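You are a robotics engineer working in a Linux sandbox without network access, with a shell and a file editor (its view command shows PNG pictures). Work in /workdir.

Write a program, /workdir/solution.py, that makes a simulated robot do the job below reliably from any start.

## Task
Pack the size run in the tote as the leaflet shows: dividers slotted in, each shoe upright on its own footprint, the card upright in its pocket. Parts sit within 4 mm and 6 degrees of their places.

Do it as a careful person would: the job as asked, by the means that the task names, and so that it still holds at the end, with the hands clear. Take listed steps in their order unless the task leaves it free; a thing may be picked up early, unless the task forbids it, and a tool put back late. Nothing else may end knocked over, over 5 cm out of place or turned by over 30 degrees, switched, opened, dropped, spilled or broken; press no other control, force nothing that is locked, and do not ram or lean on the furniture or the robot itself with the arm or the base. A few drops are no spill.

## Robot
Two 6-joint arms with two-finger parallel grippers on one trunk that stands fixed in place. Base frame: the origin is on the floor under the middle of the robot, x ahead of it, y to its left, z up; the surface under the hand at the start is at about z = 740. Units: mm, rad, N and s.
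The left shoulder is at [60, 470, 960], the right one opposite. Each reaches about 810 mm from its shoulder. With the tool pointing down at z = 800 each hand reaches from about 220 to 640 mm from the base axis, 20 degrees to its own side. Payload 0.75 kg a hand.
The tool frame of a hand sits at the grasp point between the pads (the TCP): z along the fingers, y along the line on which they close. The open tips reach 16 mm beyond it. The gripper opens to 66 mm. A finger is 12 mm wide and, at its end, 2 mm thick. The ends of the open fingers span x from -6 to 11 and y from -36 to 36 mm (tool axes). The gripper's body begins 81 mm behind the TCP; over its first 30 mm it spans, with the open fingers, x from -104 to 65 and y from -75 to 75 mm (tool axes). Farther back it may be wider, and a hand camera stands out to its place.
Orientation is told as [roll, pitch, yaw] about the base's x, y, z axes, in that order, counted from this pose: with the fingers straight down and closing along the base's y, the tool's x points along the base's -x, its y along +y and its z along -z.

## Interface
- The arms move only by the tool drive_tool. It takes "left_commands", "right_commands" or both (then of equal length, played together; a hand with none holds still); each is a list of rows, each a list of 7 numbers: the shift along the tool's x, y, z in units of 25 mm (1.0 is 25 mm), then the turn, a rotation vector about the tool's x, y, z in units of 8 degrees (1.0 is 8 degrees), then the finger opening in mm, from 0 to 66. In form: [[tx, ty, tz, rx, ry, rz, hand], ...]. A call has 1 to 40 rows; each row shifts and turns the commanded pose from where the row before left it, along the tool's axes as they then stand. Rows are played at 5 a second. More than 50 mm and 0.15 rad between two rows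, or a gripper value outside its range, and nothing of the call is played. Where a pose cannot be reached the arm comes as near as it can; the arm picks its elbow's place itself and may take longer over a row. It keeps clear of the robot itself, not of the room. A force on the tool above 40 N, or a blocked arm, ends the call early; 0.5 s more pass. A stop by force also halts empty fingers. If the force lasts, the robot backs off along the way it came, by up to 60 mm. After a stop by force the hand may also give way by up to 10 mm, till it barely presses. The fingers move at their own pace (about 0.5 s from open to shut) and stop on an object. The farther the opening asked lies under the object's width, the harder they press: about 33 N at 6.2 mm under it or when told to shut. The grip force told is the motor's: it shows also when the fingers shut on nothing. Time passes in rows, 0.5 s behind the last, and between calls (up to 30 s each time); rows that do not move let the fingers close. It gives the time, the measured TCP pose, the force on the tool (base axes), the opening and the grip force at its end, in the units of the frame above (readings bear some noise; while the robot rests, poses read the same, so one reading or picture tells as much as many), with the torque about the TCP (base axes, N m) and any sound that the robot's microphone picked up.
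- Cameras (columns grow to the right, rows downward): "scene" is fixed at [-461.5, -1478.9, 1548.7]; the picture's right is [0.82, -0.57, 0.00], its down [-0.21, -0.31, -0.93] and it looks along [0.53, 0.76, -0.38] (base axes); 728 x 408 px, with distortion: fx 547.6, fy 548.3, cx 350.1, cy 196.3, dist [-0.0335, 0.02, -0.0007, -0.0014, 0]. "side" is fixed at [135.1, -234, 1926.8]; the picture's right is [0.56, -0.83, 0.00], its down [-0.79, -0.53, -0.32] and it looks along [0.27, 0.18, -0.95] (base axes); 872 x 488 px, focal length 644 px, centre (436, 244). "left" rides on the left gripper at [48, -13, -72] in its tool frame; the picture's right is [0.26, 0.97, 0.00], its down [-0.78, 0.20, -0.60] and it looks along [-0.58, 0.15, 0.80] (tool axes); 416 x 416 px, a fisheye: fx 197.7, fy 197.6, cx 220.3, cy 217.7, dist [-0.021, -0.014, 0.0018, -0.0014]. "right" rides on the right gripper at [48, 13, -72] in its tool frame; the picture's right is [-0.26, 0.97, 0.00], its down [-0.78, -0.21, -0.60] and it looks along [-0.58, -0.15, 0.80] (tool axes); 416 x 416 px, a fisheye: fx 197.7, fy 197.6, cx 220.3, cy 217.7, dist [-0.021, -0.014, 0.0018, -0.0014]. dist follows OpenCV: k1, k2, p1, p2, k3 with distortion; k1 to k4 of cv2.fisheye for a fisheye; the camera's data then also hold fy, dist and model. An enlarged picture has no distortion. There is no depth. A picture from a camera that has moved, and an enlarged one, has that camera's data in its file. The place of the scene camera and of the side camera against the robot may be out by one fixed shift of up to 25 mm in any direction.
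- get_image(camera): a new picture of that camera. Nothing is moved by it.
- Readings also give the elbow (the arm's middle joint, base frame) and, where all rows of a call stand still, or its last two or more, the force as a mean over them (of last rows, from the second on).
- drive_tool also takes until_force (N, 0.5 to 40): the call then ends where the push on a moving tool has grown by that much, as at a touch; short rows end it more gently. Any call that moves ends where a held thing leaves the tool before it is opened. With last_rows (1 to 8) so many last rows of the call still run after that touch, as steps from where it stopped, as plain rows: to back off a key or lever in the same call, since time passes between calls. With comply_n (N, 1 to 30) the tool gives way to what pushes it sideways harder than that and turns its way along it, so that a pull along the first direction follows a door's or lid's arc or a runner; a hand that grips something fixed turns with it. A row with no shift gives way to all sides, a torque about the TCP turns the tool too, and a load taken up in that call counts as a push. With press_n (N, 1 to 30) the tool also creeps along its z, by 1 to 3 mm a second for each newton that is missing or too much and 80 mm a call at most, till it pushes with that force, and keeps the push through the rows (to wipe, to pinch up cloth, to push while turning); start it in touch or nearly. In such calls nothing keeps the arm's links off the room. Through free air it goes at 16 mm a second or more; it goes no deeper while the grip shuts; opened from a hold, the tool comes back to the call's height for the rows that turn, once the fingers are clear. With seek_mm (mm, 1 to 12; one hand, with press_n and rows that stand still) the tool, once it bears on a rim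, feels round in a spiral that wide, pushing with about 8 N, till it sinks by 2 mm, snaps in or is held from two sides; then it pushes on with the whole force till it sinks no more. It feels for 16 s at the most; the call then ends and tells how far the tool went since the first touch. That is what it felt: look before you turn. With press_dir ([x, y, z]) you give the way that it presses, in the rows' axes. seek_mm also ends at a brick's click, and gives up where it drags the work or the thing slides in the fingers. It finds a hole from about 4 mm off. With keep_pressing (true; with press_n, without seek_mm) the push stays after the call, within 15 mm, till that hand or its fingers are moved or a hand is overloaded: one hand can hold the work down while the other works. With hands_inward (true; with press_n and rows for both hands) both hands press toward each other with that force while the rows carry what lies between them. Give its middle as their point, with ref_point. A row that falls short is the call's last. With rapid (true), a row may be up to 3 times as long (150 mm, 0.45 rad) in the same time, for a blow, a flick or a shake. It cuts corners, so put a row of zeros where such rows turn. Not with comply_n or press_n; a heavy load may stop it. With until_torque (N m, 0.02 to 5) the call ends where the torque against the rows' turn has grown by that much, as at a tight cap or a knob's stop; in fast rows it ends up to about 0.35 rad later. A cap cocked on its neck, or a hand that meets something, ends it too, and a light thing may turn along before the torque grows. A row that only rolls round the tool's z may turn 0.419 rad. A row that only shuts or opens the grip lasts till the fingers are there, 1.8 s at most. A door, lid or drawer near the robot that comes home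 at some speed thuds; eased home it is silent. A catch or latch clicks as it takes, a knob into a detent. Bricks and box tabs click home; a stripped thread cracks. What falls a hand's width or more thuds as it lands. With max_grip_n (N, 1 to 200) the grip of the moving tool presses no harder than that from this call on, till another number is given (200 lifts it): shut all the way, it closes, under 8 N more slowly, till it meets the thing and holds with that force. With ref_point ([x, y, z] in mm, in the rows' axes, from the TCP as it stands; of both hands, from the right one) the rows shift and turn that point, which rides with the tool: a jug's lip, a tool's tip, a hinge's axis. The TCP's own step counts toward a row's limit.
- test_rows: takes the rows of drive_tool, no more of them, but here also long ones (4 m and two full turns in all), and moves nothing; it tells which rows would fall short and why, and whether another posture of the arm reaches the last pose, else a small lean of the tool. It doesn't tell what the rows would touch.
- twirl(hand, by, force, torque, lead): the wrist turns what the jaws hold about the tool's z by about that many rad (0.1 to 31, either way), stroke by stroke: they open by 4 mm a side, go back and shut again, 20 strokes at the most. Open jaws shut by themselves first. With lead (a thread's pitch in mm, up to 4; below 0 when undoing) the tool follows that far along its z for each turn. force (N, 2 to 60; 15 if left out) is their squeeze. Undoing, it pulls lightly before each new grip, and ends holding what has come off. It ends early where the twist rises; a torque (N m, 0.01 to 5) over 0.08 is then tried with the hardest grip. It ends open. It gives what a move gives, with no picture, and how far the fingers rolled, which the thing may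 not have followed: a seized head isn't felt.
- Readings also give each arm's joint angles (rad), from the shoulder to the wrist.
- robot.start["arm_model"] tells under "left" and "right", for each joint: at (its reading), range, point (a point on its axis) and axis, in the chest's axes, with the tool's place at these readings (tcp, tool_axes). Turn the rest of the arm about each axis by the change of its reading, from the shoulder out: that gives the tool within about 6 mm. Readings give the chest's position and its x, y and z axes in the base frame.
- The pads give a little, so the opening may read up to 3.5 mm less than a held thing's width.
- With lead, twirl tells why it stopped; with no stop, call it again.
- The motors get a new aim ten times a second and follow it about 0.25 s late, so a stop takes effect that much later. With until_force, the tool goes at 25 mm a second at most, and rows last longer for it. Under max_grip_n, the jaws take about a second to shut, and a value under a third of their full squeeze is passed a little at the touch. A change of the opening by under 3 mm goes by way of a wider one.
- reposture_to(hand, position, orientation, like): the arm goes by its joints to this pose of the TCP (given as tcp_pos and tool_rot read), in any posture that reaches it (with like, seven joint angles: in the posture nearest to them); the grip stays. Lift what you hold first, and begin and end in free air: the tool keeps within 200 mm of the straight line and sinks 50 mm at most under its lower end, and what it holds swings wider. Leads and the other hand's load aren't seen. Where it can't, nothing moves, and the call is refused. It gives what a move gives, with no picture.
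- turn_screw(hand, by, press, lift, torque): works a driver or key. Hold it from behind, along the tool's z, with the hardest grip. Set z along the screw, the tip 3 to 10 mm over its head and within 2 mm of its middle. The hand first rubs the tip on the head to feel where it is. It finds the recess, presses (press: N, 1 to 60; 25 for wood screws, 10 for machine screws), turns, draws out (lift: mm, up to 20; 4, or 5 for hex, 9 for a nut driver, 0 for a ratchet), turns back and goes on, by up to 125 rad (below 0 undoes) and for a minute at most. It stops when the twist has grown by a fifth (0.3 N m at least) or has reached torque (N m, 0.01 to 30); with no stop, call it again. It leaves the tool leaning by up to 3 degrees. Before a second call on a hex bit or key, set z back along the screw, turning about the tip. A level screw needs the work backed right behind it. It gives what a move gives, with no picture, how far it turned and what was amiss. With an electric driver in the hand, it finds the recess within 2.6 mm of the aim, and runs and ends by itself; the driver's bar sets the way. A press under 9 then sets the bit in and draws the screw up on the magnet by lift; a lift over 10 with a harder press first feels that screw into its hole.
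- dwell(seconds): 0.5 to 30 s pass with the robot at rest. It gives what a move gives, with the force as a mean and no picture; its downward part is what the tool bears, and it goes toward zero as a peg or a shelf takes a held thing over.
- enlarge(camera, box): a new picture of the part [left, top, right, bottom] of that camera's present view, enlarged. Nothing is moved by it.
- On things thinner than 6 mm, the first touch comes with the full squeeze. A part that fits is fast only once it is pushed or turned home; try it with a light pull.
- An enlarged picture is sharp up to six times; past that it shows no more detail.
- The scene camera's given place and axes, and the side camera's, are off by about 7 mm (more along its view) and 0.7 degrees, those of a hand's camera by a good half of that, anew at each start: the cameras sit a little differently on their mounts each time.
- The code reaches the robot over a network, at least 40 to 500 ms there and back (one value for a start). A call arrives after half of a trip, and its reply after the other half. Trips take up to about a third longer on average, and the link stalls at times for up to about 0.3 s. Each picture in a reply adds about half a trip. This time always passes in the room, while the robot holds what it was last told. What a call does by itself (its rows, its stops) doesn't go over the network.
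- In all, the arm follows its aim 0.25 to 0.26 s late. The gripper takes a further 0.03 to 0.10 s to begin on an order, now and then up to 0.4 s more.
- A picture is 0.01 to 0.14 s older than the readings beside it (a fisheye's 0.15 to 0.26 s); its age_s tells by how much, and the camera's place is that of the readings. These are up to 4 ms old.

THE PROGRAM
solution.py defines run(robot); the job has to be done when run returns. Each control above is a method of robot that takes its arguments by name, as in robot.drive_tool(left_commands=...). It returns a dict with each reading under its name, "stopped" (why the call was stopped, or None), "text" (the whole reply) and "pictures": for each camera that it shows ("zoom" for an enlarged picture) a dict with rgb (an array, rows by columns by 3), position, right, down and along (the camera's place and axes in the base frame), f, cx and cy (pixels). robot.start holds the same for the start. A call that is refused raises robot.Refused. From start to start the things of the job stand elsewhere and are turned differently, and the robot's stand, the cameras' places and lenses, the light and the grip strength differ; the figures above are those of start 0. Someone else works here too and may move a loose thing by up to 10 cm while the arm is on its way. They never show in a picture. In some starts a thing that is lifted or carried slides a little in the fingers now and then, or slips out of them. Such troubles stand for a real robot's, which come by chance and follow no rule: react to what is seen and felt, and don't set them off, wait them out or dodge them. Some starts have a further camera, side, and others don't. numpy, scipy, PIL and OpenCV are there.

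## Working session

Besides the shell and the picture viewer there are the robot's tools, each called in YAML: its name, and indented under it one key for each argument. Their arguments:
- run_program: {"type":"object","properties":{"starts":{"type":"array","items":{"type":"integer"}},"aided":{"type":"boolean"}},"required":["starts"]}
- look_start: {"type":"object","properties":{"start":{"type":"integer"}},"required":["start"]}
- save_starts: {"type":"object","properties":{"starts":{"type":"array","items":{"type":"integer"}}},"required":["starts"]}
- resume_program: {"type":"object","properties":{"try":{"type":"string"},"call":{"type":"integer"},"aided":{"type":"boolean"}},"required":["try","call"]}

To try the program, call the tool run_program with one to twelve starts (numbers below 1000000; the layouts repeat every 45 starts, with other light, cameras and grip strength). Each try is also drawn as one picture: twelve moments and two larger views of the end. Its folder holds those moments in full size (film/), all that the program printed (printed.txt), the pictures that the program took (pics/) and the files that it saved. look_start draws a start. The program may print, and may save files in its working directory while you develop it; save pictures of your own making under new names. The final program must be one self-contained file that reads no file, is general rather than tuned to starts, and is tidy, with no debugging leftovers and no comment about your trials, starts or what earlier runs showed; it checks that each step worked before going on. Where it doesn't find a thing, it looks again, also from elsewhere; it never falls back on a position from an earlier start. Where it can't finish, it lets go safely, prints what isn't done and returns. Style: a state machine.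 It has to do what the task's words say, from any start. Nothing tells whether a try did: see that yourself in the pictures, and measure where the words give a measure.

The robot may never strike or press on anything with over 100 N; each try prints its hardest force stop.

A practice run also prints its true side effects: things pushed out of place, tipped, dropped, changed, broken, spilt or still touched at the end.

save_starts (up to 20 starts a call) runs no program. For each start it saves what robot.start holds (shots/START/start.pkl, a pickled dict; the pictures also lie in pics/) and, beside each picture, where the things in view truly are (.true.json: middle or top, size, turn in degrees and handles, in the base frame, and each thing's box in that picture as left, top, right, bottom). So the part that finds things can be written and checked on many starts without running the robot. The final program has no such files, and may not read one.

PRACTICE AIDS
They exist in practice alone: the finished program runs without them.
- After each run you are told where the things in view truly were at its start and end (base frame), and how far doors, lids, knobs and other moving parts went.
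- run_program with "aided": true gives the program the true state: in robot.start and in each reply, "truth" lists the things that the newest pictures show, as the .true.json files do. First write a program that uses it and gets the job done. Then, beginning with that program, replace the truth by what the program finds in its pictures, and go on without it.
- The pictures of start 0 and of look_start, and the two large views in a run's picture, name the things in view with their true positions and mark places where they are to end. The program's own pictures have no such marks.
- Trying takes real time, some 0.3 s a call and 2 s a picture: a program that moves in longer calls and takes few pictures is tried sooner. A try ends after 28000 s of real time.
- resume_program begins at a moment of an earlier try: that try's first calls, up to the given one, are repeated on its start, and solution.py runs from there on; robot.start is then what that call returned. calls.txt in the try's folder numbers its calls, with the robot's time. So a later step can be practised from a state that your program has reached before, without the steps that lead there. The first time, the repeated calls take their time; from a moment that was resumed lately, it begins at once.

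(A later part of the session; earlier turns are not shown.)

run_program:
  starts: [4500,9001,13502,18004,22505,27006,31507,36009,40510,45013,49514,54015]

```text
start 4500: the program ran to its end; ended at 1942 s after 1024 calls; force stops 0; side effects: none; picture: runs/043_start4500/film.png
truly, at the start (base frame, mm): brown divider middle [550.0, 161.0, 776.0], turned -1.0 degrees; brown divider middle [551.0, 197.0, 776.0], turned -1.0 degrees; brown divider middle [551.0, 233.0, 776.0], turned -1.0 degrees; white divider middle [552.0, 269.0, 776.0], turned -1.0 degrees; pink shoe middle [430.0, -501.0, 771.0], turned -35.0 degrees; pink shoe middle [640.0, -279.0, 771.0], turned -97.0 degrees; yellow shoe middle [399.0, 451.0, 773.0], turned 15.0 degrees; yellow shoe middle [608.0, -471.0, 773.0], turned -95.0 degrees; green shoe middle [419.0, -276.0, 775.0], turned -86.0 degrees; green shoe middle [517.0, -376.0, 775.0], turned 84.0 degrees; red shoe middle [600.0, -579.0, 778.0], turned -98.0 degrees; red shoe middle [581.0, 424.0, 777.0], turned 162.0 degrees; size run card middle [310.0, 217.0, 776.0], turned -100.0 degrees; card stand middle [309.0, 218.0, 751.0], turned -100.0 degrees; shoe strap middle [397.0, 459.0, 790.0], turned to -0.0 degrees (shut 0.0, open 110.0); grooved tote middle [491.0, -50.0, 776.0], turned -90.0 degrees
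truly, at the end (base frame, mm): brown divider middle [494.0, -132.0, 774.0], turned -180.0 degrees; brown divider middle [495.0, -49.0, 774.0], turned 0.0 degrees; brown divider middle [494.0, 31.0, 774.0], turned 0.0 degrees; white divider middle [495.0, -50.0, 774.0], turned -90.0 degrees; pink shoe middle [408.0, 71.0, 775.0], turned -90.0 degrees; pink shoe middle [409.0, -9.0, 775.0], turned -90.0 degrees; yellow shoe middle [408.0, -91.0, 777.0], turned -90.0 degrees; yellow shoe middle [408.0, -171.0, 777.0], turned -90.0 degrees; green shoe middle [582.0, 72.0, 779.0], turned -90.0 degrees; green shoe middle [580.0, -10.0, 779.0], turned -90.0 degrees; red shoe middle [581.0, -89.0, 781.0], turned -89.0 degrees; red shoe middle [581.0, -172.0, 781.0], turned -90.0 degrees; size run card middle [319.0, -51.0, 800.0], turned -90.0 degrees; shoe strap middle [416.0, -172.0, 794.0], turned to -0.0 degrees (shut 0.0, open 110.0); card stand middle [308.0, 218.0, 751.0], turned -100.0 degrees; shoe strap middle [589.0, -172.0, 800.0], turned to -0.0 degrees (shut 0.0, open 110.0)
truly, parts that move: shoe strap turns from 0 (shut) to 110 (open) degrees: -0 at the start, -0 to -0 on the way, -0 at the end; shoe strap turns from 0 (shut) to 110 (open) degrees: -0 at the start, -0 to -0 on the way, -0 at the end; shoe strap turns from 0 (shut) to 110 (open) degrees: -0 at the start, -0 to -0 on the way, -0 at the end; shoe strap turns from 0 (shut) to 110 (open) degrees: -0 at the start, -0 to -0 on the way, -0 at the end; shoe strap turns from 0 (shut) to 110 (open) degrees: -0 at the start, -0 to -0 on the way, -0 at the end; shoe strap turns from 0 (shut) to 110 (open) degrees: -0 at the start, -0 to -0 on the way, -0 at the end; shoe strap turns from 0 (shut) to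 110 (open) degrees: -0 at the start, -0 to -0 on the way, -0 at the end; shoe strap turns from 0 (shut) to 110 (open) degrees: -0 at the start, -0 to -0 on the way, -0 at the end
pick: the right arm was stopped: stopped in row 9 (right hand): the held thing left the tool; the commanded pose is now the measured one
pick: the left arm was stopped: stopped in row 8 (left hand): the held thing left the tool; the commanded pose is now the measured one
pick: the left green shoe is not where it was
The tote is packed.

start 9001: the program ran to its end; ended at 1766 s after 1130 calls; force stops 0; side effects: none; picture: runs/043_start9001/film.png
truly, at the start (base frame, mm): brown divider middle [544.0, 220.0, 776.0], turned -2.0 degrees; brown divider middle [545.0, 256.0, 776.0], turned -2.0 degrees; brown divider middle [546.0, 292.0, 776.0], turned -2.0 degrees; white divider middle [548.0, 328.0, 776.0], turned -2.0 degrees; pink shoe middle [329.0, -325.0, 771.0], turned -81.0 degrees; pink shoe middle [571.0, -221.0, 771.0], turned -86.0 degrees; yellow shoe middle [320.0, 483.0, 773.0], turned 55.0 degrees; yellow shoe middle [566.0, -492.0, 773.0], turned -37.0 degrees; green shoe middle [330.0, -219.0, 775.0], turned -85.0 degrees; green shoe middle [549.0, -317.0, 775.0], turned 90.0 degrees; red shoe middle [371.0, -500.0, 778.0], turned 93.0 degrees; red shoe middle [543.0, 457.0, 777.0], turned -4.0 degrees; size run card middle [298.0, 292.0, 776.0], turned -82.0 degrees; shoe strap middle [544.0, 465.0, 796.0], turned to -0.0 degrees (shut 0.0, open 110.0); shoe strap middle [314.0, 487.0, 790.0], turned to -0.0 degrees (shut 0.0, open 110.0); divider stand middle [546.0, 274.0, 752.0], turned -92.0 degrees
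truly, at the end (base frame, mm): brown divider middle [445.0, -81.0, 774.0], turned 0.0 degrees; brown divider middle [444.0, 1.0, 774.0], turned 0.0 degrees; brown divider middle [445.0, 81.0, 774.0], turned 0.0 degrees; white divider middle [444.0, 0.0, 774.0], turned -90.0 degrees; pink shoe middle [357.0, 121.0, 775.0], turned -90.0 degrees; pink shoe middle [358.0, 41.0, 775.0], turned -90.0 degrees; yellow shoe middle [357.0, -41.0, 777.0], turned -91.0 degrees; yellow shoe middle [358.0, -122.0, 777.0], turned -89.0 degrees; green shoe middle [529.0, 122.0, 779.0], turned -90.0 degrees; green shoe middle [530.0, 41.0, 779.0], turned -90.0 degrees; red shoe middle [531.0, -40.0, 781.0], turned -90.0 degrees; red shoe middle [529.0, -121.0, 781.0], turned -89.0 degrees; size run card middle [268.0, -2.0, 800.0], turned 90.0 degrees; card stand middle [297.0, 293.0, 751.0], turned -82.0 degrees; divider stand middle [546.0, 274.0, 752.0], turned -92.0 degrees; shoe strap middle [364.0, 121.0, 790.0], turned to -0.0 degrees (shut 0.0, open 110.0)
truly, parts that move: shoe strap turns from 0 (shut) to 110 (open) degrees: -0 at the start, -0 to -0 on the way, -0 at the end; shoe strap turns from 0 (shut) to 110 (open) degrees: -0 at the start, -0 to -0 on the way, -0 at the end; shoe strap turns from 0 (shut) to 110 (open) degrees: -0 at the start, -0 to -0 on the way, -0 at the end; shoe strap turns from 0 (shut) to 110 (open) degrees: -0 at the start, -0 to -0 on the way, -0 at the end; shoe strap turns from 0 (shut) to 110 (open) degrees: -0 at the start, -0 to -0 on the way, -0 at the end; shoe strap turns from 0 (shut) to 110 (open) degrees: -0 at the start, -0 to -0 on the way, -0 at the end; shoe strap turns from 0 (shut) to 110 (open) degrees: -0 at the start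, -0 to -0 on the way, -0 at the end; shoe strap turns from 0 (shut) to 110 (open) degrees: -0 at the start, -0 to -0 on the way, -0 at the end
pick: the right arm was stopped: stopped in row 9 (right hand): the held thing left the tool; the commanded pose is now the measured one
The tote is packed.

start 13502: the program ran to its end; ended at 1546 s after 959 calls; force stops 0; side effects: none; picture: runs/043_start13502/film.png
truly, at the start (base frame, mm): brown divider middle [581.0, 133.0, 776.0], turned 0.0 degrees; brown divider middle [581.0, 169.0, 776.0], turned 0.0 degrees; brown divider middle [581.0, 205.0, 776.0], turned 0.0 degrees; white divider middle [581.0, 241.0, 776.0], turned 0.0 degrees; pink shoe middle [306.0, -430.0, 771.0], turned -82.0 degrees; pink shoe middle [548.0, -319.0, 771.0], turned -87.0 degrees; yellow shoe middle [362.0, 332.0, 773.0], turned -47.0 degrees; yellow shoe middle [525.0, -627.0, 773.0], turned -158.0 degrees; green shoe middle [333.0, -322.0, 775.0], turned -87.0 degrees; green shoe middle [547.0, -415.0, 775.0], turned 88.0 degrees; red shoe middle [363.0, -576.0, 778.0], turned -19.0 degrees; red shoe middle [609.0, 437.0, 777.0], turned -155.0 degrees; size run card middle [349.0, 160.0, 776.0], turned -105.0 degrees; shoe strap middle [367.0, 337.0, 790.0], turned to -0.0 degrees (shut 0.0, open 110.0); grooved tote middle [441.0, -100.0, 776.0], turned -90.0 degrees; card stand middle [348.0, 160.0, 751.0], turned -105.0 degrees
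truly, at the end (base frame, mm): brown divider middle [444.0, -186.0, 774.0], turned -180.0 degrees; brown divider middle [443.0, -104.0, 774.0], turned -180.0 degrees; brown divider middle [443.0, -22.0, 774.0], turned 0.0 degrees; white divider middle [443.0, -104.0, 774.0], turned -90.0 degrees; pink shoe middle [356.0, 16.0, 775.0], turned -90.0 degrees; pink shoe middle [357.0, -65.0, 775.0], turned -89.0 degrees; yellow shoe middle [356.0, -146.0, 777.0], turned -90.0 degrees; yellow shoe middle [358.0, -226.0, 777.0], turned -89.0 degrees; green shoe middle [528.0, 18.0, 779.0], turned -90.0 degrees; green shoe middle [529.0, -62.0, 779.0], turned -89.0 degrees; red shoe middle [529.0, -143.0, 781.0], turned -90.0 degrees; red shoe middle [530.0, -225.0, 781.0], turned -90.0 degrees; size run card middle [267.0, -106.0, 800.0], turned 91.0 degrees; shoe strap middle [366.0, -226.0, 794.0], turned to -0.0 degrees (shut 0.0, open 110.0); shoe strap middle [539.0, -225.0, 800.0], turned to -0.0 degrees (shut 0.0, open 110.0); shoe strap middle [364.0, -146.0, 794.0], turned to -0.0 degrees (shut 0.0, open 110.0)
truly, parts that move: shoe strap turns from 0 (shut) to 110 (open) degrees: -0 at the start, -0 to -0 on the way, -0 at the end; shoe strap turns from 0 (shut) to 110 (open) degrees: -0 at the start, -0 to -0 on the way, -0 at the end; shoe strap turns from 0 (shut) to 110 (open) degrees: -0 at the start, -0 to -0 on the way, -0 at the end; shoe strap turns from 0 (shut) to 110 (open) degrees: -0 at the start, -0 to -0 on the way, -0 at the end; shoe strap turns from 0 (shut) to 110 (open) degrees: -0 at the start, -0 to -0 on the way, -0 at the end; shoe strap turns from 0 (shut) to 110 (open) degrees: -0 at the start, -0 to -0 on the way, -0 at the end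; shoe strap turns from 0 (shut) to 110 (open) degrees: -0 at the start, -0 to -0 on the way, -0 at the end; shoe strap turns from 0 (shut) to 110 (open) degrees: -0 at the start, -0 to -0 on the way, -0 at the end
The tote is packed.

start 18004: the program ran to its end; ended at 1466 s after 950 calls; force stops 0; side effects: none; picture: runs/043_start18004/film.png
truly, at the start (base frame, mm): brown divider middle [492.0, 177.0, 776.0], turned -5.0 degrees; brown divider middle [495.0, 212.0, 776.0], turned -5.0 degrees; brown divider middle [498.0, 248.0, 776.0], turned -5.0 degrees; white divider middle [501.0, 284.0, 776.0], turned -5.0 degrees; pink shoe middle [384.0, -373.0, 771.0], turned -96.0 degrees; pink shoe middle [516.0, -272.0, 771.0], turned -87.0 degrees; yellow shoe middle [353.0, 434.0, 773.0], turned -173.0 degrees; yellow shoe middle [574.0, -539.0, 773.0], turned 161.0 degrees; green shoe middle [334.0, -276.0, 775.0], turned -92.0 degrees; green shoe middle [562.0, -375.0, 775.0], turned 89.0 degrees; red shoe middle [373.0, -462.0, 778.0], turned 95.0 degrees; red shoe middle [505.0, 454.0, 777.0], turned -38.0 degrees; size run card middle [257.0, 206.0, 776.0], turned -84.0 degrees; grooved tote middle [441.0, -50.0, 776.0], turned -90.0 degrees; shoe strap middle [342.0, -276.0, 793.0], turned to -0.0 degrees (shut 0.0, open 110.0); card stand middle [256.0, 205.0, 751.0], turned -84.0 degrees
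truly, at the end (base frame, mm): brown divider middle [445.0, -129.0, 774.0], turned 180.0 degrees; brown divider middle [445.0, -49.0, 774.0], turned 0.0 degrees; brown divider middle [445.0, 32.0, 774.0], turned 0.0 degrees; white divider middle [445.0, -49.0, 774.0], turned -90.0 degrees; pink shoe middle [358.0, 72.0, 775.0], turned -90.0 degrees; pink shoe middle [358.0, -8.0, 775.0], turned -90.0 degrees; yellow shoe middle [358.0, -90.0, 777.0], turned -90.0 degrees; yellow shoe middle [357.0, -170.0, 777.0], turned -90.0 degrees; green shoe middle [531.0, 74.0, 779.0], turned -91.0 degrees; green shoe middle [531.0, -9.0, 779.0], turned -90.0 degrees; red shoe middle [531.0, -89.0, 781.0], turned -90.0 degrees; red shoe middle [532.0, -172.0, 781.0], turned -89.0 degrees; size run card middle [266.0, -50.0, 800.0], turned 90.0 degrees; shoe strap middle [364.0, -171.0, 794.0], turned to -0.0 degrees (shut 0.0, open 110.0); shoe strap middle [540.0, -172.0, 800.0], turned to -0.0 degrees (shut 0.0, open 110.0); card stand middle [256.0, 207.0, 751.0], turned -84.0 degrees
truly, parts that move: shoe strap turns from 0 (shut) to 110 (open) degrees: -0 at the start, -0 to -0 on the way, -0 at the end; shoe strap turns from 0 (shut) to 110 (open) degrees: -0 at the start, -0 to -0 on the way, -0 at the end; shoe strap turns from 0 (shut) to 110 (open) degrees: -0 at the start, -0 to -0 on the way, -0 at the end; shoe strap turns from 0 (shut) to 110 (open) degrees: -0 at the start, -0 to -0 on the way, -0 at the end; shoe strap turns from 0 (shut) to 110 (open) degrees: -0 at the start, -0 to -0 on the way, -0 at the end; shoe strap turns from 0 (shut) to 110 (open) degrees: -0 at the start, -0 to -0 on the way, -0 at the end; shoe strap turns from 0 (shut) to 110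 (open) degrees: -0 at the start, -0 to -0 on the way, -0 at the end; shoe strap turns from 0 (shut) to 110 (open) degrees: -0 at the start, -0 to -0 on the way, -0 at the end
The tote is packed.

start 22505: the program ran to its end; ended at 1638 s after 1099 calls; force stops 0; side effects: none; picture: runs/043_start22505/film.png
truly, at the start (base frame, mm): brown divider middle [538.0, 195.0, 776.0], turned -7.0 degrees; brown divider middle [543.0, 231.0, 776.0], turned -7.0 degrees; brown divider middle [548.0, 267.0, 776.0], turned -7.0 degrees; white divider middle [552.0, 302.0, 776.0], turned -7.0 degrees; pink shoe middle [305.0, -421.0, 771.0], turned -147.0 degrees; pink shoe middle [544.0, -290.0, 771.0], turned 95.0 degrees; yellow shoe middle [329.0, 426.0, 773.0], turned -86.0 degrees; yellow shoe middle [561.0, -535.0, 773.0], turned 49.0 degrees; green shoe middle [338.0, -285.0, 775.0], turned -91.0 degrees; green shoe middle [481.0, -408.0, 775.0], turned 83.0 degrees; red shoe middle [354.0, -576.0, 778.0], turned -81.0 degrees; red shoe middle [593.0, 459.0, 777.0], turned -15.0 degrees; size run card middle [320.0, 260.0, 776.0], turned -104.0 degrees; shoe strap middle [337.0, 427.0, 790.0], turned to -0.0 degrees (shut 0.0, open 110.0); card stand middle [319.0, 260.0, 751.0], turned -104.0 degrees; divider stand middle [545.0, 249.0, 752.0], turned -97.0 degrees
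truly, at the end (base frame, mm): brown divider middle [445.0, -131.0, 774.0], turned 180.0 degrees; brown divider middle [444.0, -50.0, 774.0], turned 0.0 degrees; brown divider middle [444.0, 31.0, 774.0], turned 0.0 degrees; white divider middle [444.0, -50.0, 774.0], turned -90.0 degrees; pink shoe middle [357.0, 71.0, 775.0], turned -91.0 degrees; pink shoe middle [359.0, -10.0, 775.0], turned -90.0 degrees; yellow shoe middle [357.0, -90.0, 777.0], turned -90.0 degrees; yellow shoe middle [357.0, -172.0, 777.0], turned -90.0 degrees; green shoe middle [530.0, 71.0, 779.0], turned -90.0 degrees; green shoe middle [530.0, -8.0, 779.0], turned -90.0 degrees; red shoe middle [530.0, -90.0, 781.0], turned -90.0 degrees; red shoe middle [529.0, -173.0, 781.0], turned -90.0 degrees; size run card middle [268.0, -49.0, 800.0], turned 90.0 degrees; card stand middle [322.0, 260.0, 751.0], turned -105.0 degrees; shoe strap middle [365.0, -172.0, 794.0], turned to -0.0 degrees (shut 0.0, open 110.0); shoe strap middle [538.0, -173.0, 800.0], turned to -0.0 degrees (shut 0.0, open 110.0)
truly, parts that move: shoe strap turns from 0 (shut) to 110 (open) degrees: -0 at the start, -0 to -0 on the way, -0 at the end; shoe strap turns from 0 (shut) to 110 (open) degrees: -0 at the start, -0 to -0 on the way, -0 at the end; shoe strap turns from 0 (shut) to 110 (open) degrees: -0 at the start, -0 to -0 on the way, -0 at the end; shoe strap turns from 0 (shut) to 110 (open) degrees: -0 at the start, -0 to -0 on the way, -0 at the end; shoe strap turns from 0 (shut) to 110 (open) degrees: -0 at the start, -0 to -0 on the way, -0 at the end; shoe strap turns from 0 (shut) to 110 (open) degrees: -0 at the start, -0 to -0 on the way, -0 at the end; shoe strap turns from 0 (shut) to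 110 (open) degrees: -0 at the start, -0 to -0 on the way, -0 at the end; shoe strap turns from 0 (shut) to 110 (open) degrees: -0 at the start, -0 to -0 on the way, -0 at the end
pick: the left arm was stopped: stopped in row 9 (left hand): the held thing left the tool; the commanded pose is now the measured one
pick: the right arm was stopped: stopped in row 9 (right hand): the held thing left the tool; the commanded pose is now the measured one
The tote is packed.

start 27006: the program ran to its end; ended at 1866 s after 1080 calls; force stops 0; side effects: none; picture: runs/043_start27006/film.png
truly, at the start (base frame, mm): brown divider middle [526.0, 196.0, 776.0], turned 1.0 degrees; brown divider middle [525.0, 232.0, 776.0], turned 1.0 degrees; brown divider middle [525.0, 268.0, 776.0], turned 1.0 degrees; white divider middle [524.0, 304.0, 776.0], turned 1.0 degrees; pink shoe middle [335.0, -384.0, 771.0], turned -89.0 degrees; pink shoe middle [532.0, -292.0, 771.0], turned -70.0 degrees; yellow shoe middle [287.0, 414.0, 773.0], turned -13.0 degrees; yellow shoe middle [410.0, -589.0, 773.0], turned 115.0 degrees; green shoe middle [341.0, -289.0, 775.0], turned -83.0 degrees; green shoe middle [548.0, -407.0, 775.0], turned 75.0 degrees; red shoe middle [346.0, -465.0, 778.0], turned 92.0 degrees; red shoe middle [537.0, 465.0, 777.0], turned 14.0 degrees; size run card middle [293.0, 222.0, 776.0], turned -72.0 degrees; grooved tote middle [441.0, -50.0, 776.0], turned -90.0 degrees; shoe strap middle [349.0, -287.0, 793.0], turned to -0.0 degrees (shut 0.0, open 110.0); card stand middle [292.0, 221.0, 751.0], turned -72.0 degrees
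truly, at the end (base frame, mm): brown divider middle [445.0, -133.0, 774.0], turned -180.0 degrees; brown divider middle [444.0, -53.0, 774.0], turned 0.0 degrees; brown divider middle [444.0, 29.0, 774.0], turned 0.0 degrees; white divider middle [444.0, -52.0, 774.0], turned -90.0 degrees; pink shoe middle [358.0, 70.0, 775.0], turned -90.0 degrees; pink shoe middle [357.0, -14.0, 775.0], turned -90.0 degrees; yellow shoe middle [357.0, -93.0, 777.0], turned -90.0 degrees; yellow shoe middle [358.0, -175.0, 777.0], turned -89.0 degrees; green shoe middle [530.0, 69.0, 779.0], turned -90.0 degrees; green shoe middle [532.0, -11.0, 779.0], turned -90.0 degrees; red shoe middle [529.0, -93.0, 781.0], turned -90.0 degrees; red shoe middle [530.0, -172.0, 781.0], turned -90.0 degrees; size run card middle [268.0, -51.0, 800.0], turned -89.0 degrees; shoe strap middle [365.0, -175.0, 794.0], turned to -0.0 degrees (shut 0.0, open 110.0); card stand middle [292.0, 222.0, 751.0], turned -72.0 degrees; shoe strap middle [539.0, -173.0, 800.0], turned to -0.0 degrees (shut 0.0, open 110.0)
truly, parts that move: shoe strap turns from 0 (shut) to 110 (open) degrees: -0 at the start, -0 to -0 on the way, -0 at the end; shoe strap turns from 0 (shut) to 110 (open) degrees: -0 at the start, -0 to -0 on the way, -0 at the end; shoe strap turns from 0 (shut) to 110 (open) degrees: -0 at the start, -0 to -0 on the way, -0 at the end; shoe strap turns from 0 (shut) to 110 (open) degrees: -0 at the start, -0 to -0 on the way, -0 at the end; shoe strap turns from 0 (shut) to 110 (open) degrees: -0 at the start, -0 to -0 on the way, -0 at the end; shoe strap turns from 0 (shut) to 110 (open) degrees: -0 at the start, -0 to -0 on the way, -0 at the end; shoe strap turns from 0 (shut) to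 110 (open) degrees: -0 at the start, -0 to -0 on the way, -0 at the end; shoe strap turns from 0 (shut) to 110 (open) degrees: -0 at the start, -0 to -0 on the way, -0 at the end
The tote is packed.

start 31507: the program ran to its end; ended at 1692 s after 1105 calls; force stops 0; side effects: none; picture: runs/043_start31507/film.png
truly, at the start (base frame, mm): brown divider middle [576.0, 149.0, 776.0], turned -7.0 degrees; brown divider middle [580.0, 185.0, 776.0], turned -7.0 degrees; brown divider middle [584.0, 220.0, 776.0], turned -7.0 degrees; white divider middle [588.0, 256.0, 776.0], turned -7.0 degrees; pink shoe middle [361.0, -428.0, 771.0], turned -83.0 degrees; pink shoe middle [577.0, -314.0, 771.0], turned -92.0 degrees; yellow shoe middle [444.0, 378.0, 773.0], turned -110.0 degrees; yellow shoe middle [576.0, -522.0, 773.0], turned -95.0 degrees; green shoe middle [376.0, -336.0, 775.0], turned -83.0 degrees; green shoe middle [585.0, -427.0, 775.0], turned -89.0 degrees; red shoe middle [393.0, -549.0, 778.0], turned 97.0 degrees; red shoe middle [653.0, 365.0, 777.0], turned 79.0 degrees; size run card middle [352.0, 135.0, 776.0], turned -122.0 degrees; grooved tote middle [491.0, -100.0, 776.0], turned -90.0 degrees; card stand middle [351.0, 136.0, 751.0], turned -122.0 degrees; shoe strap middle [452.0, 376.0, 790.0], turned to -0.0 degrees (shut 0.0, open 110.0)
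truly, at the end (base frame, mm): brown divider middle [494.0, -179.0, 774.0], turned 180.0 degrees; brown divider middle [495.0, -97.0, 774.0], turned 180.0 degrees; brown divider middle [496.0, -16.0, 774.0], turned 0.0 degrees; white divider middle [496.0, -97.0, 774.0], turned -90.0 degrees; pink shoe middle [409.0, 25.0, 775.0], turned -91.0 degrees; pink shoe middle [408.0, -56.0, 775.0], turned -91.0 degrees; yellow shoe middle [409.0, -137.0, 777.0], turned -91.0 degrees; yellow shoe middle [409.0, -218.0, 777.0], turned -90.0 degrees; green shoe middle [582.0, 24.0, 779.0], turned -91.0 degrees; green shoe middle [581.0, -59.0, 779.0], turned -90.0 degrees; red shoe middle [581.0, -138.0, 781.0], turned -90.0 degrees; red shoe middle [581.0, -218.0, 781.0], turned -90.0 degrees; size run card middle [319.0, -97.0, 800.0], turned 90.0 degrees; shoe strap middle [417.0, -218.0, 794.0], turned to -0.0 degrees (shut 0.0, open 110.0); shoe strap middle [416.0, -137.0, 794.0], turned to -0.0 degrees (shut 0.0, open 110.0); shoe strap middle [589.0, -218.0, 800.0], turned to -0.0 degrees (shut 0.0, open 110.0)
truly, parts that move: shoe strap turns from 0 (shut) to 110 (open) degrees: -0 at the start, -0 to -0 on the way, -0 at the end; shoe strap turns from 0 (shut) to 110 (open) degrees: -0 at the start, -0 to -0 on the way, -0 at the end; shoe strap turns from 0 (shut) to 110 (open) degrees: -0 at the start, -0 to -0 on the way, -0 at the end; shoe strap turns from 0 (shut) to 110 (open) degrees: -0 at the start, -0 to -0 on the way, -0 at the end; shoe strap turns from 0 (shut) to 110 (open) degrees: -0 at the start, -0 to -0 on the way, -0 at the end; shoe strap turns from 0 (shut) to 110 (open) degrees: -0 at the start, -0 to -0 on the way, -0 at the end; shoe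 strap turns from 0 (shut) to 110 (open) degrees: -0 at the start, -0 to -0 on the way, -0 at the end; shoe strap turns from 0 (shut) to 110 (open) degrees: -0 at the start, -0 to -0 on the way, -0 at the end
The tote is packed.

start 36009: the program ran to its end; ended at 1502 s after 1031 calls; force stops 0; side effects: none; picture: runs/043_start36009/film.png
truly, at the start (base frame, mm): brown divider middle [499.0, 107.0, 776.0], turned -2.0 degrees; brown divider middle [500.0, 143.0, 776.0], turned -2.0 degrees; brown divider middle [501.0, 179.0, 776.0], turned -2.0 degrees; white divider middle [502.0, 215.0, 776.0], turned -2.0 degrees; pink shoe middle [329.0, -449.0, 771.0], turned -57.0 degrees; pink shoe middle [509.0, -637.0, 771.0], turned -67.0 degrees; yellow shoe middle [371.0, 353.0, 773.0], turned 174.0 degrees; yellow shoe middle [532.0, -509.0, 773.0], turned -87.0 degrees; green shoe middle [383.0, -328.0, 775.0], turned -87.0 degrees; green shoe middle [577.0, -374.0, 775.0], turned -5.0 degrees; red shoe middle [347.0, -615.0, 778.0], turned 29.0 degrees; red shoe middle [587.0, 372.0, 777.0], turned -96.0 degrees; size run card middle [290.0, 228.0, 776.0], turned -98.0 degrees; grooved tote middle [441.0, -100.0, 776.0], turned -90.0 degrees; shoe strap middle [391.0, -327.0, 793.0], turned to -0.0 degrees (shut 0.0, open 110.0); shoe strap middle [371.0, 346.0, 790.0], turned to -0.0 degrees (shut 0.0, open 110.0)
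truly, at the end (base frame, mm): brown divider middle [444.0, -183.0, 774.0], turned -180.0 degrees; brown divider middle [444.0, -101.0, 774.0], turned -180.0 degrees; brown divider middle [444.0, -20.0, 774.0], turned 0.0 degrees; white divider middle [444.0, -101.0, 774.0], turned -90.0 degrees; pink shoe middle [356.0, 19.0, 775.0], turned -90.0 degrees; pink shoe middle [358.0, -61.0, 775.0], turned -90.0 degrees; yellow shoe middle [356.0, -142.0, 777.0], turned -91.0 degrees; yellow shoe middle [357.0, -224.0, 777.0], turned -90.0 degrees; green shoe middle [529.0, 21.0, 779.0], turned -90.0 degrees; green shoe middle [530.0, -60.0, 779.0], turned -90.0 degrees; red shoe middle [530.0, -141.0, 781.0], turned -90.0 degrees; red shoe middle [530.0, -224.0, 781.0], turned -90.0 degrees; size run card middle [267.0, -102.0, 800.0], turned 91.0 degrees; shoe strap middle [364.0, -224.0, 794.0], turned to -0.0 degrees (shut 0.0, open 110.0); shoe strap middle [538.0, -224.0, 800.0], turned to -0.0 degrees (shut 0.0, open 110.0); card stand middle [287.0, 229.0, 751.0], turned -98.0 degrees
truly, parts that move: shoe strap turns from 0 (shut) to 110 (open) degrees: -0 at the start, -0 to -0 on the way, -0 at the end; shoe strap turns from 0 (shut) to 110 (open) degrees: -0 at the start, -0 to -0 on the way, -0 at the end; shoe strap turns from 0 (shut) to 110 (open) degrees: -0 at the start, -0 to -0 on the way, -0 at the end; shoe strap turns from 0 (shut) to 110 (open) degrees: -0 at the start, -0 to -0 on the way, -0 at the end; shoe strap turns from 0 (shut) to 110 (open) degrees: -0 at the start, -0 to -0 on the way, -0 at the end; shoe strap turns from 0 (shut) to 110 (open) degrees: -0 at the start, -0 to -0 on the way, -0 at the end; shoe strap turns from 0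 (shut) to 110 (open) degrees: -0 at the start, -0 to -0 on the way, -0 at the end; shoe strap turns from 0 (shut) to 110 (open) degrees: -0 at the start, -0 to -0 on the way, -0 at the end
The tote is packed.

start 40510: the program ran to its end; ended at 1840 s after 979 calls; force stops 0; side effects: none; picture: runs/043_start40510/film.png
truly, at the start (base frame, mm): brown divider middle [493.0, 73.0, 776.0], turned -1.0 degrees; brown divider middle [494.0, 109.0, 776.0], turned -1.0 degrees; brown divider middle [494.0, 145.0, 776.0], turned -1.0 degrees; white divider middle [494.0, 181.0, 776.0], turned -1.0 degrees; pink shoe middle [352.0, -494.0, 771.0], turned -104.0 degrees; pink shoe middle [530.0, -393.0, 771.0], turned 85.0 degrees; yellow shoe middle [367.0, 364.0, 773.0], turned 129.0 degrees; yellow shoe middle [535.0, -639.0, 773.0], turned -163.0 degrees; green shoe middle [325.0, -369.0, 775.0], turned -93.0 degrees; green shoe middle [522.0, -483.0, 775.0], turned 83.0 degrees; red shoe middle [385.0, -642.0, 778.0], turned -148.0 degrees; red shoe middle [554.0, 306.0, 777.0], turned 129.0 degrees; size run card middle [265.0, 77.0, 776.0], turned -108.0 degrees; grooved tote middle [441.0, -150.0, 776.0], turned -90.0 degrees; shoe strap middle [333.0, -369.0, 793.0], turned to -0.0 degrees (shut 0.0, open 110.0); shoe strap middle [523.0, -392.0, 786.0], turned to -0.0 degrees (shut 0.0, open 110.0)
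truly, at the end (base frame, mm): brown divider middle [444.0, -232.0, 774.0], turned 0.0 degrees; brown divider middle [445.0, -152.0, 774.0], turned -180.0 degrees; brown divider middle [445.0, -71.0, 774.0], turned 0.0 degrees; white divider middle [445.0, -151.0, 774.0], turned -90.0 degrees; pink shoe middle [358.0, -30.0, 775.0], turned -91.0 degrees; pink shoe middle [358.0, -110.0, 775.0], turned -90.0 degrees; yellow shoe middle [358.0, -192.0, 777.0], turned -90.0 degrees; yellow shoe middle [359.0, -272.0, 777.0], turned -90.0 degrees; green shoe middle [531.0, -30.0, 779.0], turned -90.0 degrees; green shoe middle [532.0, -112.0, 779.0], turned -90.0 degrees; red shoe middle [532.0, -192.0, 781.0], turned -90.0 degrees; red shoe middle [529.0, -272.0, 781.0], turned -90.0 degrees; size run card middle [268.0, -150.0, 800.0], turned 90.0 degrees; shoe strap middle [366.0, -272.0, 794.0], turned to -0.0 degrees (shut 0.0, open 110.0); shoe strap middle [538.0, -272.0, 800.0], turned to -0.0 degrees (shut 0.0, open 110.0); shoe strap middle [366.0, -191.0, 794.0], turned to -0.0 degrees (shut 0.0, open 110.0)
truly, parts that move: shoe strap turns from 0 (shut) to 110 (open) degrees: -0 at the start, -0 to -0 on the way, -0 at the end; shoe strap turns from 0 (shut) to 110 (open) degrees: -0 at the start, -0 to -0 on the way, -0 at the end; shoe strap turns from 0 (shut) to 110 (open) degrees: -0 at the start, -0 to -0 on the way, -0 at the end; shoe strap turns from 0 (shut) to 110 (open) degrees: -0 at the start, -0 to -0 on the way, -0 at the end; shoe strap turns from 0 (shut) to 110 (open) degrees: -0 at the start, -0 to -0 on the way, -0 at the end; shoe strap turns from 0 (shut) to 110 (open) degrees: -0 at the start, -0 to -0 on the way, -0 at the end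; shoe strap turns from 0 (shut) to 110 (open) degrees: -0 at the start, -0 to -0 on the way, -0 at the end; shoe strap turns from 0 (shut) to 110 (open) degrees: -0 at the start, -0 to -0 on the way, -0 at the end
carry: the right arm was stopped: stopped in row 8 (right hand): the held thing left the tool; the commanded pose is now the measured one
The tote is packed.

start 45013: the program ran to its end; ended at 1563 s after 964 calls; force stops 0; side effects: none; picture: runs/043_start45013/film.png
truly, at the start (base frame, mm): brown divider middle [470.0, 80.0, 776.0], turned -5.0 degrees; brown divider middle [473.0, 116.0, 776.0], turned -5.0 degrees; brown divider middle [476.0, 152.0, 776.0], turned -5.0 degrees; white divider middle [479.0, 188.0, 776.0], turned -5.0 degrees; pink shoe middle [326.0, -478.0, 771.0], turned -106.0 degrees; pink shoe middle [492.0, -367.0, 771.0], turned 94.0 degrees; yellow shoe middle [403.0, 323.0, 773.0], turned -31.0 degrees; yellow shoe middle [505.0, -585.0, 773.0], turned 85.0 degrees; green shoe middle [283.0, -373.0, 775.0], turned -99.0 degrees; green shoe middle [500.0, -472.0, 775.0], turned 81.0 degrees; red shoe middle [358.0, -685.0, 778.0], turned -98.0 degrees; red shoe middle [573.0, 349.0, 777.0], turned 16.0 degrees; size run card middle [231.0, 72.0, 776.0], turned -100.0 degrees; card stand middle [230.0, 72.0, 751.0], turned -100.0 degrees; divider stand middle [475.0, 134.0, 752.0], turned -95.0 degrees; shoe strap middle [407.0, 329.0, 790.0], turned to -0.0 degrees (shut 0.0, open 110.0)
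truly, at the end (base frame, mm): brown divider middle [394.0, -231.0, 774.0], turned 0.0 degrees; brown divider middle [395.0, -150.0, 774.0], turned 180.0 degrees; brown divider middle [395.0, -68.0, 774.0], turned 0.0 degrees; white divider middle [395.0, -150.0, 774.0], turned -90.0 degrees; pink shoe middle [309.0, -27.0, 775.0], turned -91.0 degrees; pink shoe middle [308.0, -109.0, 775.0], turned -90.0 degrees; yellow shoe middle [309.0, -190.0, 777.0], turned -90.0 degrees; yellow shoe middle [308.0, -270.0, 777.0], turned -90.0 degrees; green shoe middle [481.0, -27.0, 779.0], turned -90.0 degrees; green shoe middle [482.0, -110.0, 779.0], turned -90.0 degrees; red shoe middle [480.0, -190.0, 781.0], turned -90.0 degrees; red shoe middle [479.0, -271.0, 781.0], turned -90.0 degrees; size run card middle [217.0, -149.0, 800.0], turned -90.0 degrees; shoe strap middle [315.0, -270.0, 794.0], turned to -0.0 degrees (shut 0.0, open 110.0); shoe strap middle [488.0, -271.0, 800.0], turned to -0.0 degrees (shut 0.0, open 110.0); shoe strap middle [316.0, -189.0, 794.0], turned to -0.0 degrees (shut 0.0, open 110.0)
truly, parts that move: shoe strap turns from 0 (shut) to 110 (open) degrees: -0 at the start, -0 to -0 on the way, -0 at the end; shoe strap turns from 0 (shut) to 110 (open) degrees: -0 at the start, -0 to -0 on the way, -0 at the end; shoe strap turns from 0 (shut) to 110 (open) degrees: -0 at the start, -0 to -0 on the way, -0 at the end; shoe strap turns from 0 (shut) to 110 (open) degrees: -0 at the start, -0 to -0 on the way, -0 at the end; shoe strap turns from 0 (shut) to 110 (open) degrees: -0 at the start, -0 to -0 on the way, -0 at the end; shoe strap turns from 0 (shut) to 110 (open) degrees: -0 at the start, -0 to -0 on the way, -0 at the end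; shoe strap turns from 0 (shut) to 110 (open) degrees: -0 at the start, -0 to -0 on the way, -0 at the end; shoe strap turns from 0 (shut) to 110 (open) degrees: -0 at the start, -0 to -0 on the way, -0 at the end
pick: the left arm was stopped: stopped in row 9 (left hand): the held thing left the tool; the commanded pose is now the measured one
pick: the right red shoe is not where it was
pick: the right arm was stopped: stopped in row 9 (right hand): the held thing left the tool; the commanded pose is now the measured one
The tote is packed.

start 49514: the program ran to its end; ended at 1536 s after 909 calls; force stops 0; side effects: none; picture: runs/043_start49514/film.png
truly, at the start (base frame, mm): brown divider middle [489.0, 112.0, 776.0], turned 0.0 degrees; brown divider middle [490.0, 148.0, 776.0], turned 0.0 degrees; brown divider middle [490.0, 184.0, 776.0], turned 0.0 degrees; white divider middle [490.0, 220.0, 776.0], turned 0.0 degrees; pink shoe middle [259.0, -436.0, 771.0], turned -90.0 degrees; pink shoe middle [491.0, -335.0, 771.0], turned -105.0 degrees; yellow shoe middle [303.0, 314.0, 773.0], turned 72.0 degrees; yellow shoe middle [459.0, -602.0, 773.0], turned 113.0 degrees; green shoe middle [296.0, -326.0, 775.0], turned -95.0 degrees; green shoe middle [497.0, -472.0, 775.0], turned 95.0 degrees; red shoe middle [274.0, -576.0, 778.0], turned -109.0 degrees; red shoe middle [536.0, 386.0, 777.0], turned 42.0 degrees; size run card middle [272.0, 123.0, 776.0], turned -91.0 degrees; grooved tote middle [391.0, -100.0, 776.0], turned -90.0 degrees; shoe strap middle [304.0, -327.0, 793.0], turned to -0.0 degrees (shut 0.0, open 110.0); card stand middle [271.0, 123.0, 751.0], turned -91.0 degrees
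truly, at the end (base frame, mm): brown divider middle [395.0, -181.0, 774.0], turned -180.0 degrees; brown divider middle [395.0, -100.0, 774.0], turned 0.0 degrees; brown divider middle [395.0, -19.0, 774.0], turned 0.0 degrees; white divider middle [394.0, -100.0, 774.0], turned -90.0 degrees; pink shoe middle [308.0, 20.0, 775.0], turned -90.0 degrees; pink shoe middle [307.0, -60.0, 775.0], turned -90.0 degrees; yellow shoe middle [307.0, -140.0, 777.0], turned -90.0 degrees; yellow shoe middle [307.0, -222.0, 777.0], turned -90.0 degrees; green shoe middle [481.0, 21.0, 779.0], turned -90.0 degrees; green shoe middle [480.0, -61.0, 779.0], turned -90.0 degrees; red shoe middle [481.0, -141.0, 781.0], turned -90.0 degrees; red shoe middle [479.0, -222.0, 781.0], turned -90.0 degrees; size run card middle [218.0, -101.0, 800.0], turned -90.0 degrees; shoe strap middle [315.0, -223.0, 794.0], turned to -0.0 degrees (shut 0.0, open 110.0); shoe strap middle [488.0, -222.0, 800.0], turned to -0.0 degrees (shut 0.0, open 110.0); shoe strap middle [315.0, -140.0, 794.0], turned to -0.0 degrees (shut 0.0, open 110.0)
truly, parts that move: shoe strap turns from 0 (shut) to 110 (open) degrees: -0 at the start, -0 to -0 on the way, -0 at the end; shoe strap turns from 0 (shut) to 110 (open) degrees: -0 at the start, -0 to -0 on the way, -0 at the end; shoe strap turns from 0 (shut) to 110 (open) degrees: -0 at the start, -0 to -0 on the way, -0 at the end; shoe strap turns from 0 (shut) to 110 (open) degrees: -0 at the start, -0 to -0 on the way, -0 at the end; shoe strap turns from 0 (shut) to 110 (open) degrees: -0 at the start, -0 to -0 on the way, -0 at the end; shoe strap turns from 0 (shut) to 110 (open) degrees: -0 at the start, -0 to -0 on the way, -0 at the end;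 shoe strap turns from 0 (shut) to 110 (open) degrees: -0 at the start, -0 to -0 on the way, -0 at the end; shoe strap turns from 0 (shut) to 110 (open) degrees: -0 at the start, -0 to -0 on the way, -0 at the end
The tote is packed.

start 54015: the program ran to its end; ended at 1687 s after 1055 calls; force stops 0; side effects: none; picture: runs/043_start54015/film.png
truly, at the start (base frame, mm): brown divider middle [568.0, 124.0, 776.0], turned -4.0 degrees; brown divider middle [570.0, 160.0, 776.0], turned -4.0 degrees; brown divider middle [573.0, 196.0, 776.0], turned -4.0 degrees; white divider middle [575.0, 232.0, 776.0], turned -4.0 degrees; pink shoe middle [386.0, -432.0, 771.0], turned -81.0 degrees; pink shoe middle [570.0, -365.0, 771.0], turned -93.0 degrees; yellow shoe middle [338.0, 310.0, 773.0], turned -164.0 degrees; yellow shoe middle [602.0, -569.0, 773.0], turned -117.0 degrees; green shoe middle [398.0, -338.0, 775.0], turned -84.0 degrees; green shoe middle [601.0, -450.0, 775.0], turned 84.0 degrees; red shoe middle [399.0, -583.0, 778.0], turned -1.0 degrees; red shoe middle [599.0, 378.0, 777.0], turned -149.0 degrees; size run card middle [327.0, 173.0, 776.0], turned -65.0 degrees; grooved tote middle [491.0, -100.0, 776.0], turned -90.0 degrees; shoe strap middle [406.0, -337.0, 793.0], turned to -0.0 degrees (shut 0.0, open 110.0); card stand middle [326.0, 173.0, 751.0], turned -65.0 degrees
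truly, at the end (base frame, mm): brown divider middle [495.0, -181.0, 774.0], turned -180.0 degrees; brown divider middle [495.0, -99.0, 774.0], turned -180.0 degrees; brown divider middle [495.0, -19.0, 774.0], turned 0.0 degrees; white divider middle [495.0, -100.0, 774.0], turned -90.0 degrees; pink shoe middle [408.0, 21.0, 775.0], turned -90.0 degrees; pink shoe middle [409.0, -59.0, 775.0], turned -90.0 degrees; yellow shoe middle [407.0, -140.0, 777.0], turned -90.0 degrees; yellow shoe middle [409.0, -220.0, 777.0], turned -90.0 degrees; green shoe middle [580.0, 23.0, 779.0], turned -90.0 degrees; green shoe middle [582.0, -57.0, 779.0], turned -90.0 degrees; red shoe middle [581.0, -140.0, 781.0], turned -90.0 degrees; red shoe middle [582.0, -221.0, 781.0], turned -90.0 degrees; size run card middle [319.0, -99.0, 800.0], turned 90.0 degrees; shoe strap middle [417.0, -221.0, 794.0], turned to -0.0 degrees (shut 0.0, open 110.0); card stand middle [326.0, 172.0, 751.0], turned -64.0 degrees; shoe strap middle [415.0, -140.0, 794.0], turned to -0.0 degrees (shut 0.0, open 110.0)
truly, parts that move: shoe strap turns from 0 (shut) to 110 (open) degrees: -0 at the start, -0 to -0 on the way, -0 at the end; shoe strap turns from 0 (shut) to 110 (open) degrees: -0 at the start, -0 to -0 on the way, -0 at the end; shoe strap turns from 0 (shut) to 110 (open) degrees: -0 at the start, -0 to -0 on the way, -0 at the end; shoe strap turns from 0 (shut) to 110 (open) degrees: -0 at the start, -0 to -0 on the way, -0 at the end; shoe strap turns from 0 (shut) to 110 (open) degrees: -0 at the start, -0 to -0 on the way, -0 at the end; shoe strap turns from 0 (shut) to 110 (open) degrees: -0 at the start, -0 to -0 on the way, -0 at the end; shoe strap turns from 0 (shut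) to 110 (open) degrees: -0 at the start, -0 to -0 on the way, -0 at the end; shoe strap turns from 0 (shut) to 110 (open) degrees: -0 at the start, -0 to -0 on the way, -0 at the end
pick: the left yellow shoe is not where it was
The tote is packed.
```

```bash
cd /workdir && cmp solution.py dev/final_041.py && echo same && python3 -m py_compile solution.py && wc -l solution.py && sed -n 1,60p dev/err.py && ls runs | tail -30
```

```text
same
2124 solution.py
# lines: start, then x y of 3 brown, white, 8 shoes, card
import sys,numpy as np
np.set_printoptions(precision=1,suppress=True,linewidth=200)
P=np.array([(0,-81),(0,0),(0,81),(0,0)]+[(173*(i//4-.5)-.5,81*(1.5-i%4)) for i in range(8)]+[(-177.5,0)])
A=[]
for l in sys.stdin:
    v=list(map(float,l.split())); X=np.array(v[1:27]).reshape(-1,2); a=np.radians(v[27]) if len(v)>27 else 0
    Q=P@np.array([[np.cos(a),np.sin(a)],[-np.sin(a),np.cos(a)]]); E=X-Q-(X-Q)[:4].mean(0); n=np.linalg.norm(E,axis=1); A.append(E)
    print(int(v[0]),n,'max',n.max().round(1))
print(np.mean(A,0).T,np.std(A,0).T,sep='\n')
041_start215
041_start216
041_start217
041_start219
041_start223
041_start44
042_start183
042_start188
042_start192
042_start196
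042_start201
042_start204
042_start205
042_start218
042_start220
042_start221
042_start222
042_start236
043_start13502
043_start18004
043_start22505
043_start27006
043_start31507
043_start36009
043_start40510
043_start4500
043_start45013
043_start49514
043_start54015
043_start9001
```

```bash
cd /workdir && ls runs/043_start4500 && for d in runs/041_* runs/043_*; do echo "== $d"; cat $d/printed.txt | head -20; done
```

```text
calls.txt
film
film.png
pics
printed.txt
solution.py
== runs/041_start191
The tote is packed.
== runs/041_start199
The tote is packed.
== runs/041_start202
pick: the left arm was stopped: stopped in row 9 (left hand): the held thing left the tool; the commanded pose is now the measured one
pick: the left arm was stopped: stopped in row 9 (left hand): the held thing left the tool; the commanded pose is now the measured one
The tote is packed.
== runs/041_start209
pick: the left pink shoe is not where it was
The tote is packed.
== runs/041_start212
pick: the right pink shoe is not where it was
The tote is packed.
== runs/041_start213
pick: the left yellow shoe is not where it was
The tote is packed.
== runs/041_start215
The tote is packed.
== runs/041_start216
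pick: the left yellow shoe is not where it was
survey: the left arm has not got to where it was sent
The tote is packed.
== runs/041_start217
insert: the right divider has not gone into its slots
insert: the right divider has not gone into its slots
The tote is packed.
== runs/041_start219
The tote is packed.
== runs/041_start223
The tote is packed.
== runs/041_start44
pick: the right green shoe is not where it was
pick: the right arm was stopped: stopped in row 9 (right hand): the held thing left the tool; the commanded pose is now the measured one
carry: the left arm was stopped: stopped in row 15 (left hand): the held thing left the tool; the commanded pose is now the measured one
pick: the left arm has not got to where it was sent
The tote is packed.
== runs/043_start13502
The tote is packed.
== runs/043_start18004
The tote is packed.
== runs/043_start22505
pick: the left arm was stopped: stopped in row 9 (left hand): the held thing left the tool; the commanded pose is now the measured one
pick: the right arm was stopped: stopped in row 9 (right hand): the held thing left the tool; the commanded pose is now the measured one
The tote is packed.
== runs/043_start27006
The tote is packed.
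== runs/043_start31507
The tote is packed.
== runs/043_start36009
The tote is packed.
== runs/043_start40510
carry: the right arm was stopped: stopped in row 8 (right hand): the held thing left the tool; the commanded pose is now the measured one
The tote is packed.
== runs/043_start4500
pick: the right arm was stopped: stopped in row 9 (right hand): the held thing left the tool; the commanded pose is now the measured one
pick: the left arm was stopped: stopped in row 8 (left hand): the held thing left the tool; the commanded pose is now the measured one
pick: the left green shoe is not where it was
The tote is packed.
== runs/043_start45013
pick: the left arm was stopped: stopped in row 9 (left hand): the held thing left the tool; the commanded pose is now the measured one
pick: the right red shoe is not where it was
pick: the right arm was stopped: stopped in row 9 (right hand): the held thing left the tool; the commanded pose is now the measured one
The tote is packed.
== runs/043_start49514
The tote is packed.
== runs/043_start54015
pick: the left yellow shoe is not where it was
The tote is packed.
== runs/043_start9001
pick: the right arm was stopped: stopped in row 9 (right hand): the held thing left the tool; the commanded pose is now the measured one
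The tote is packed.
```

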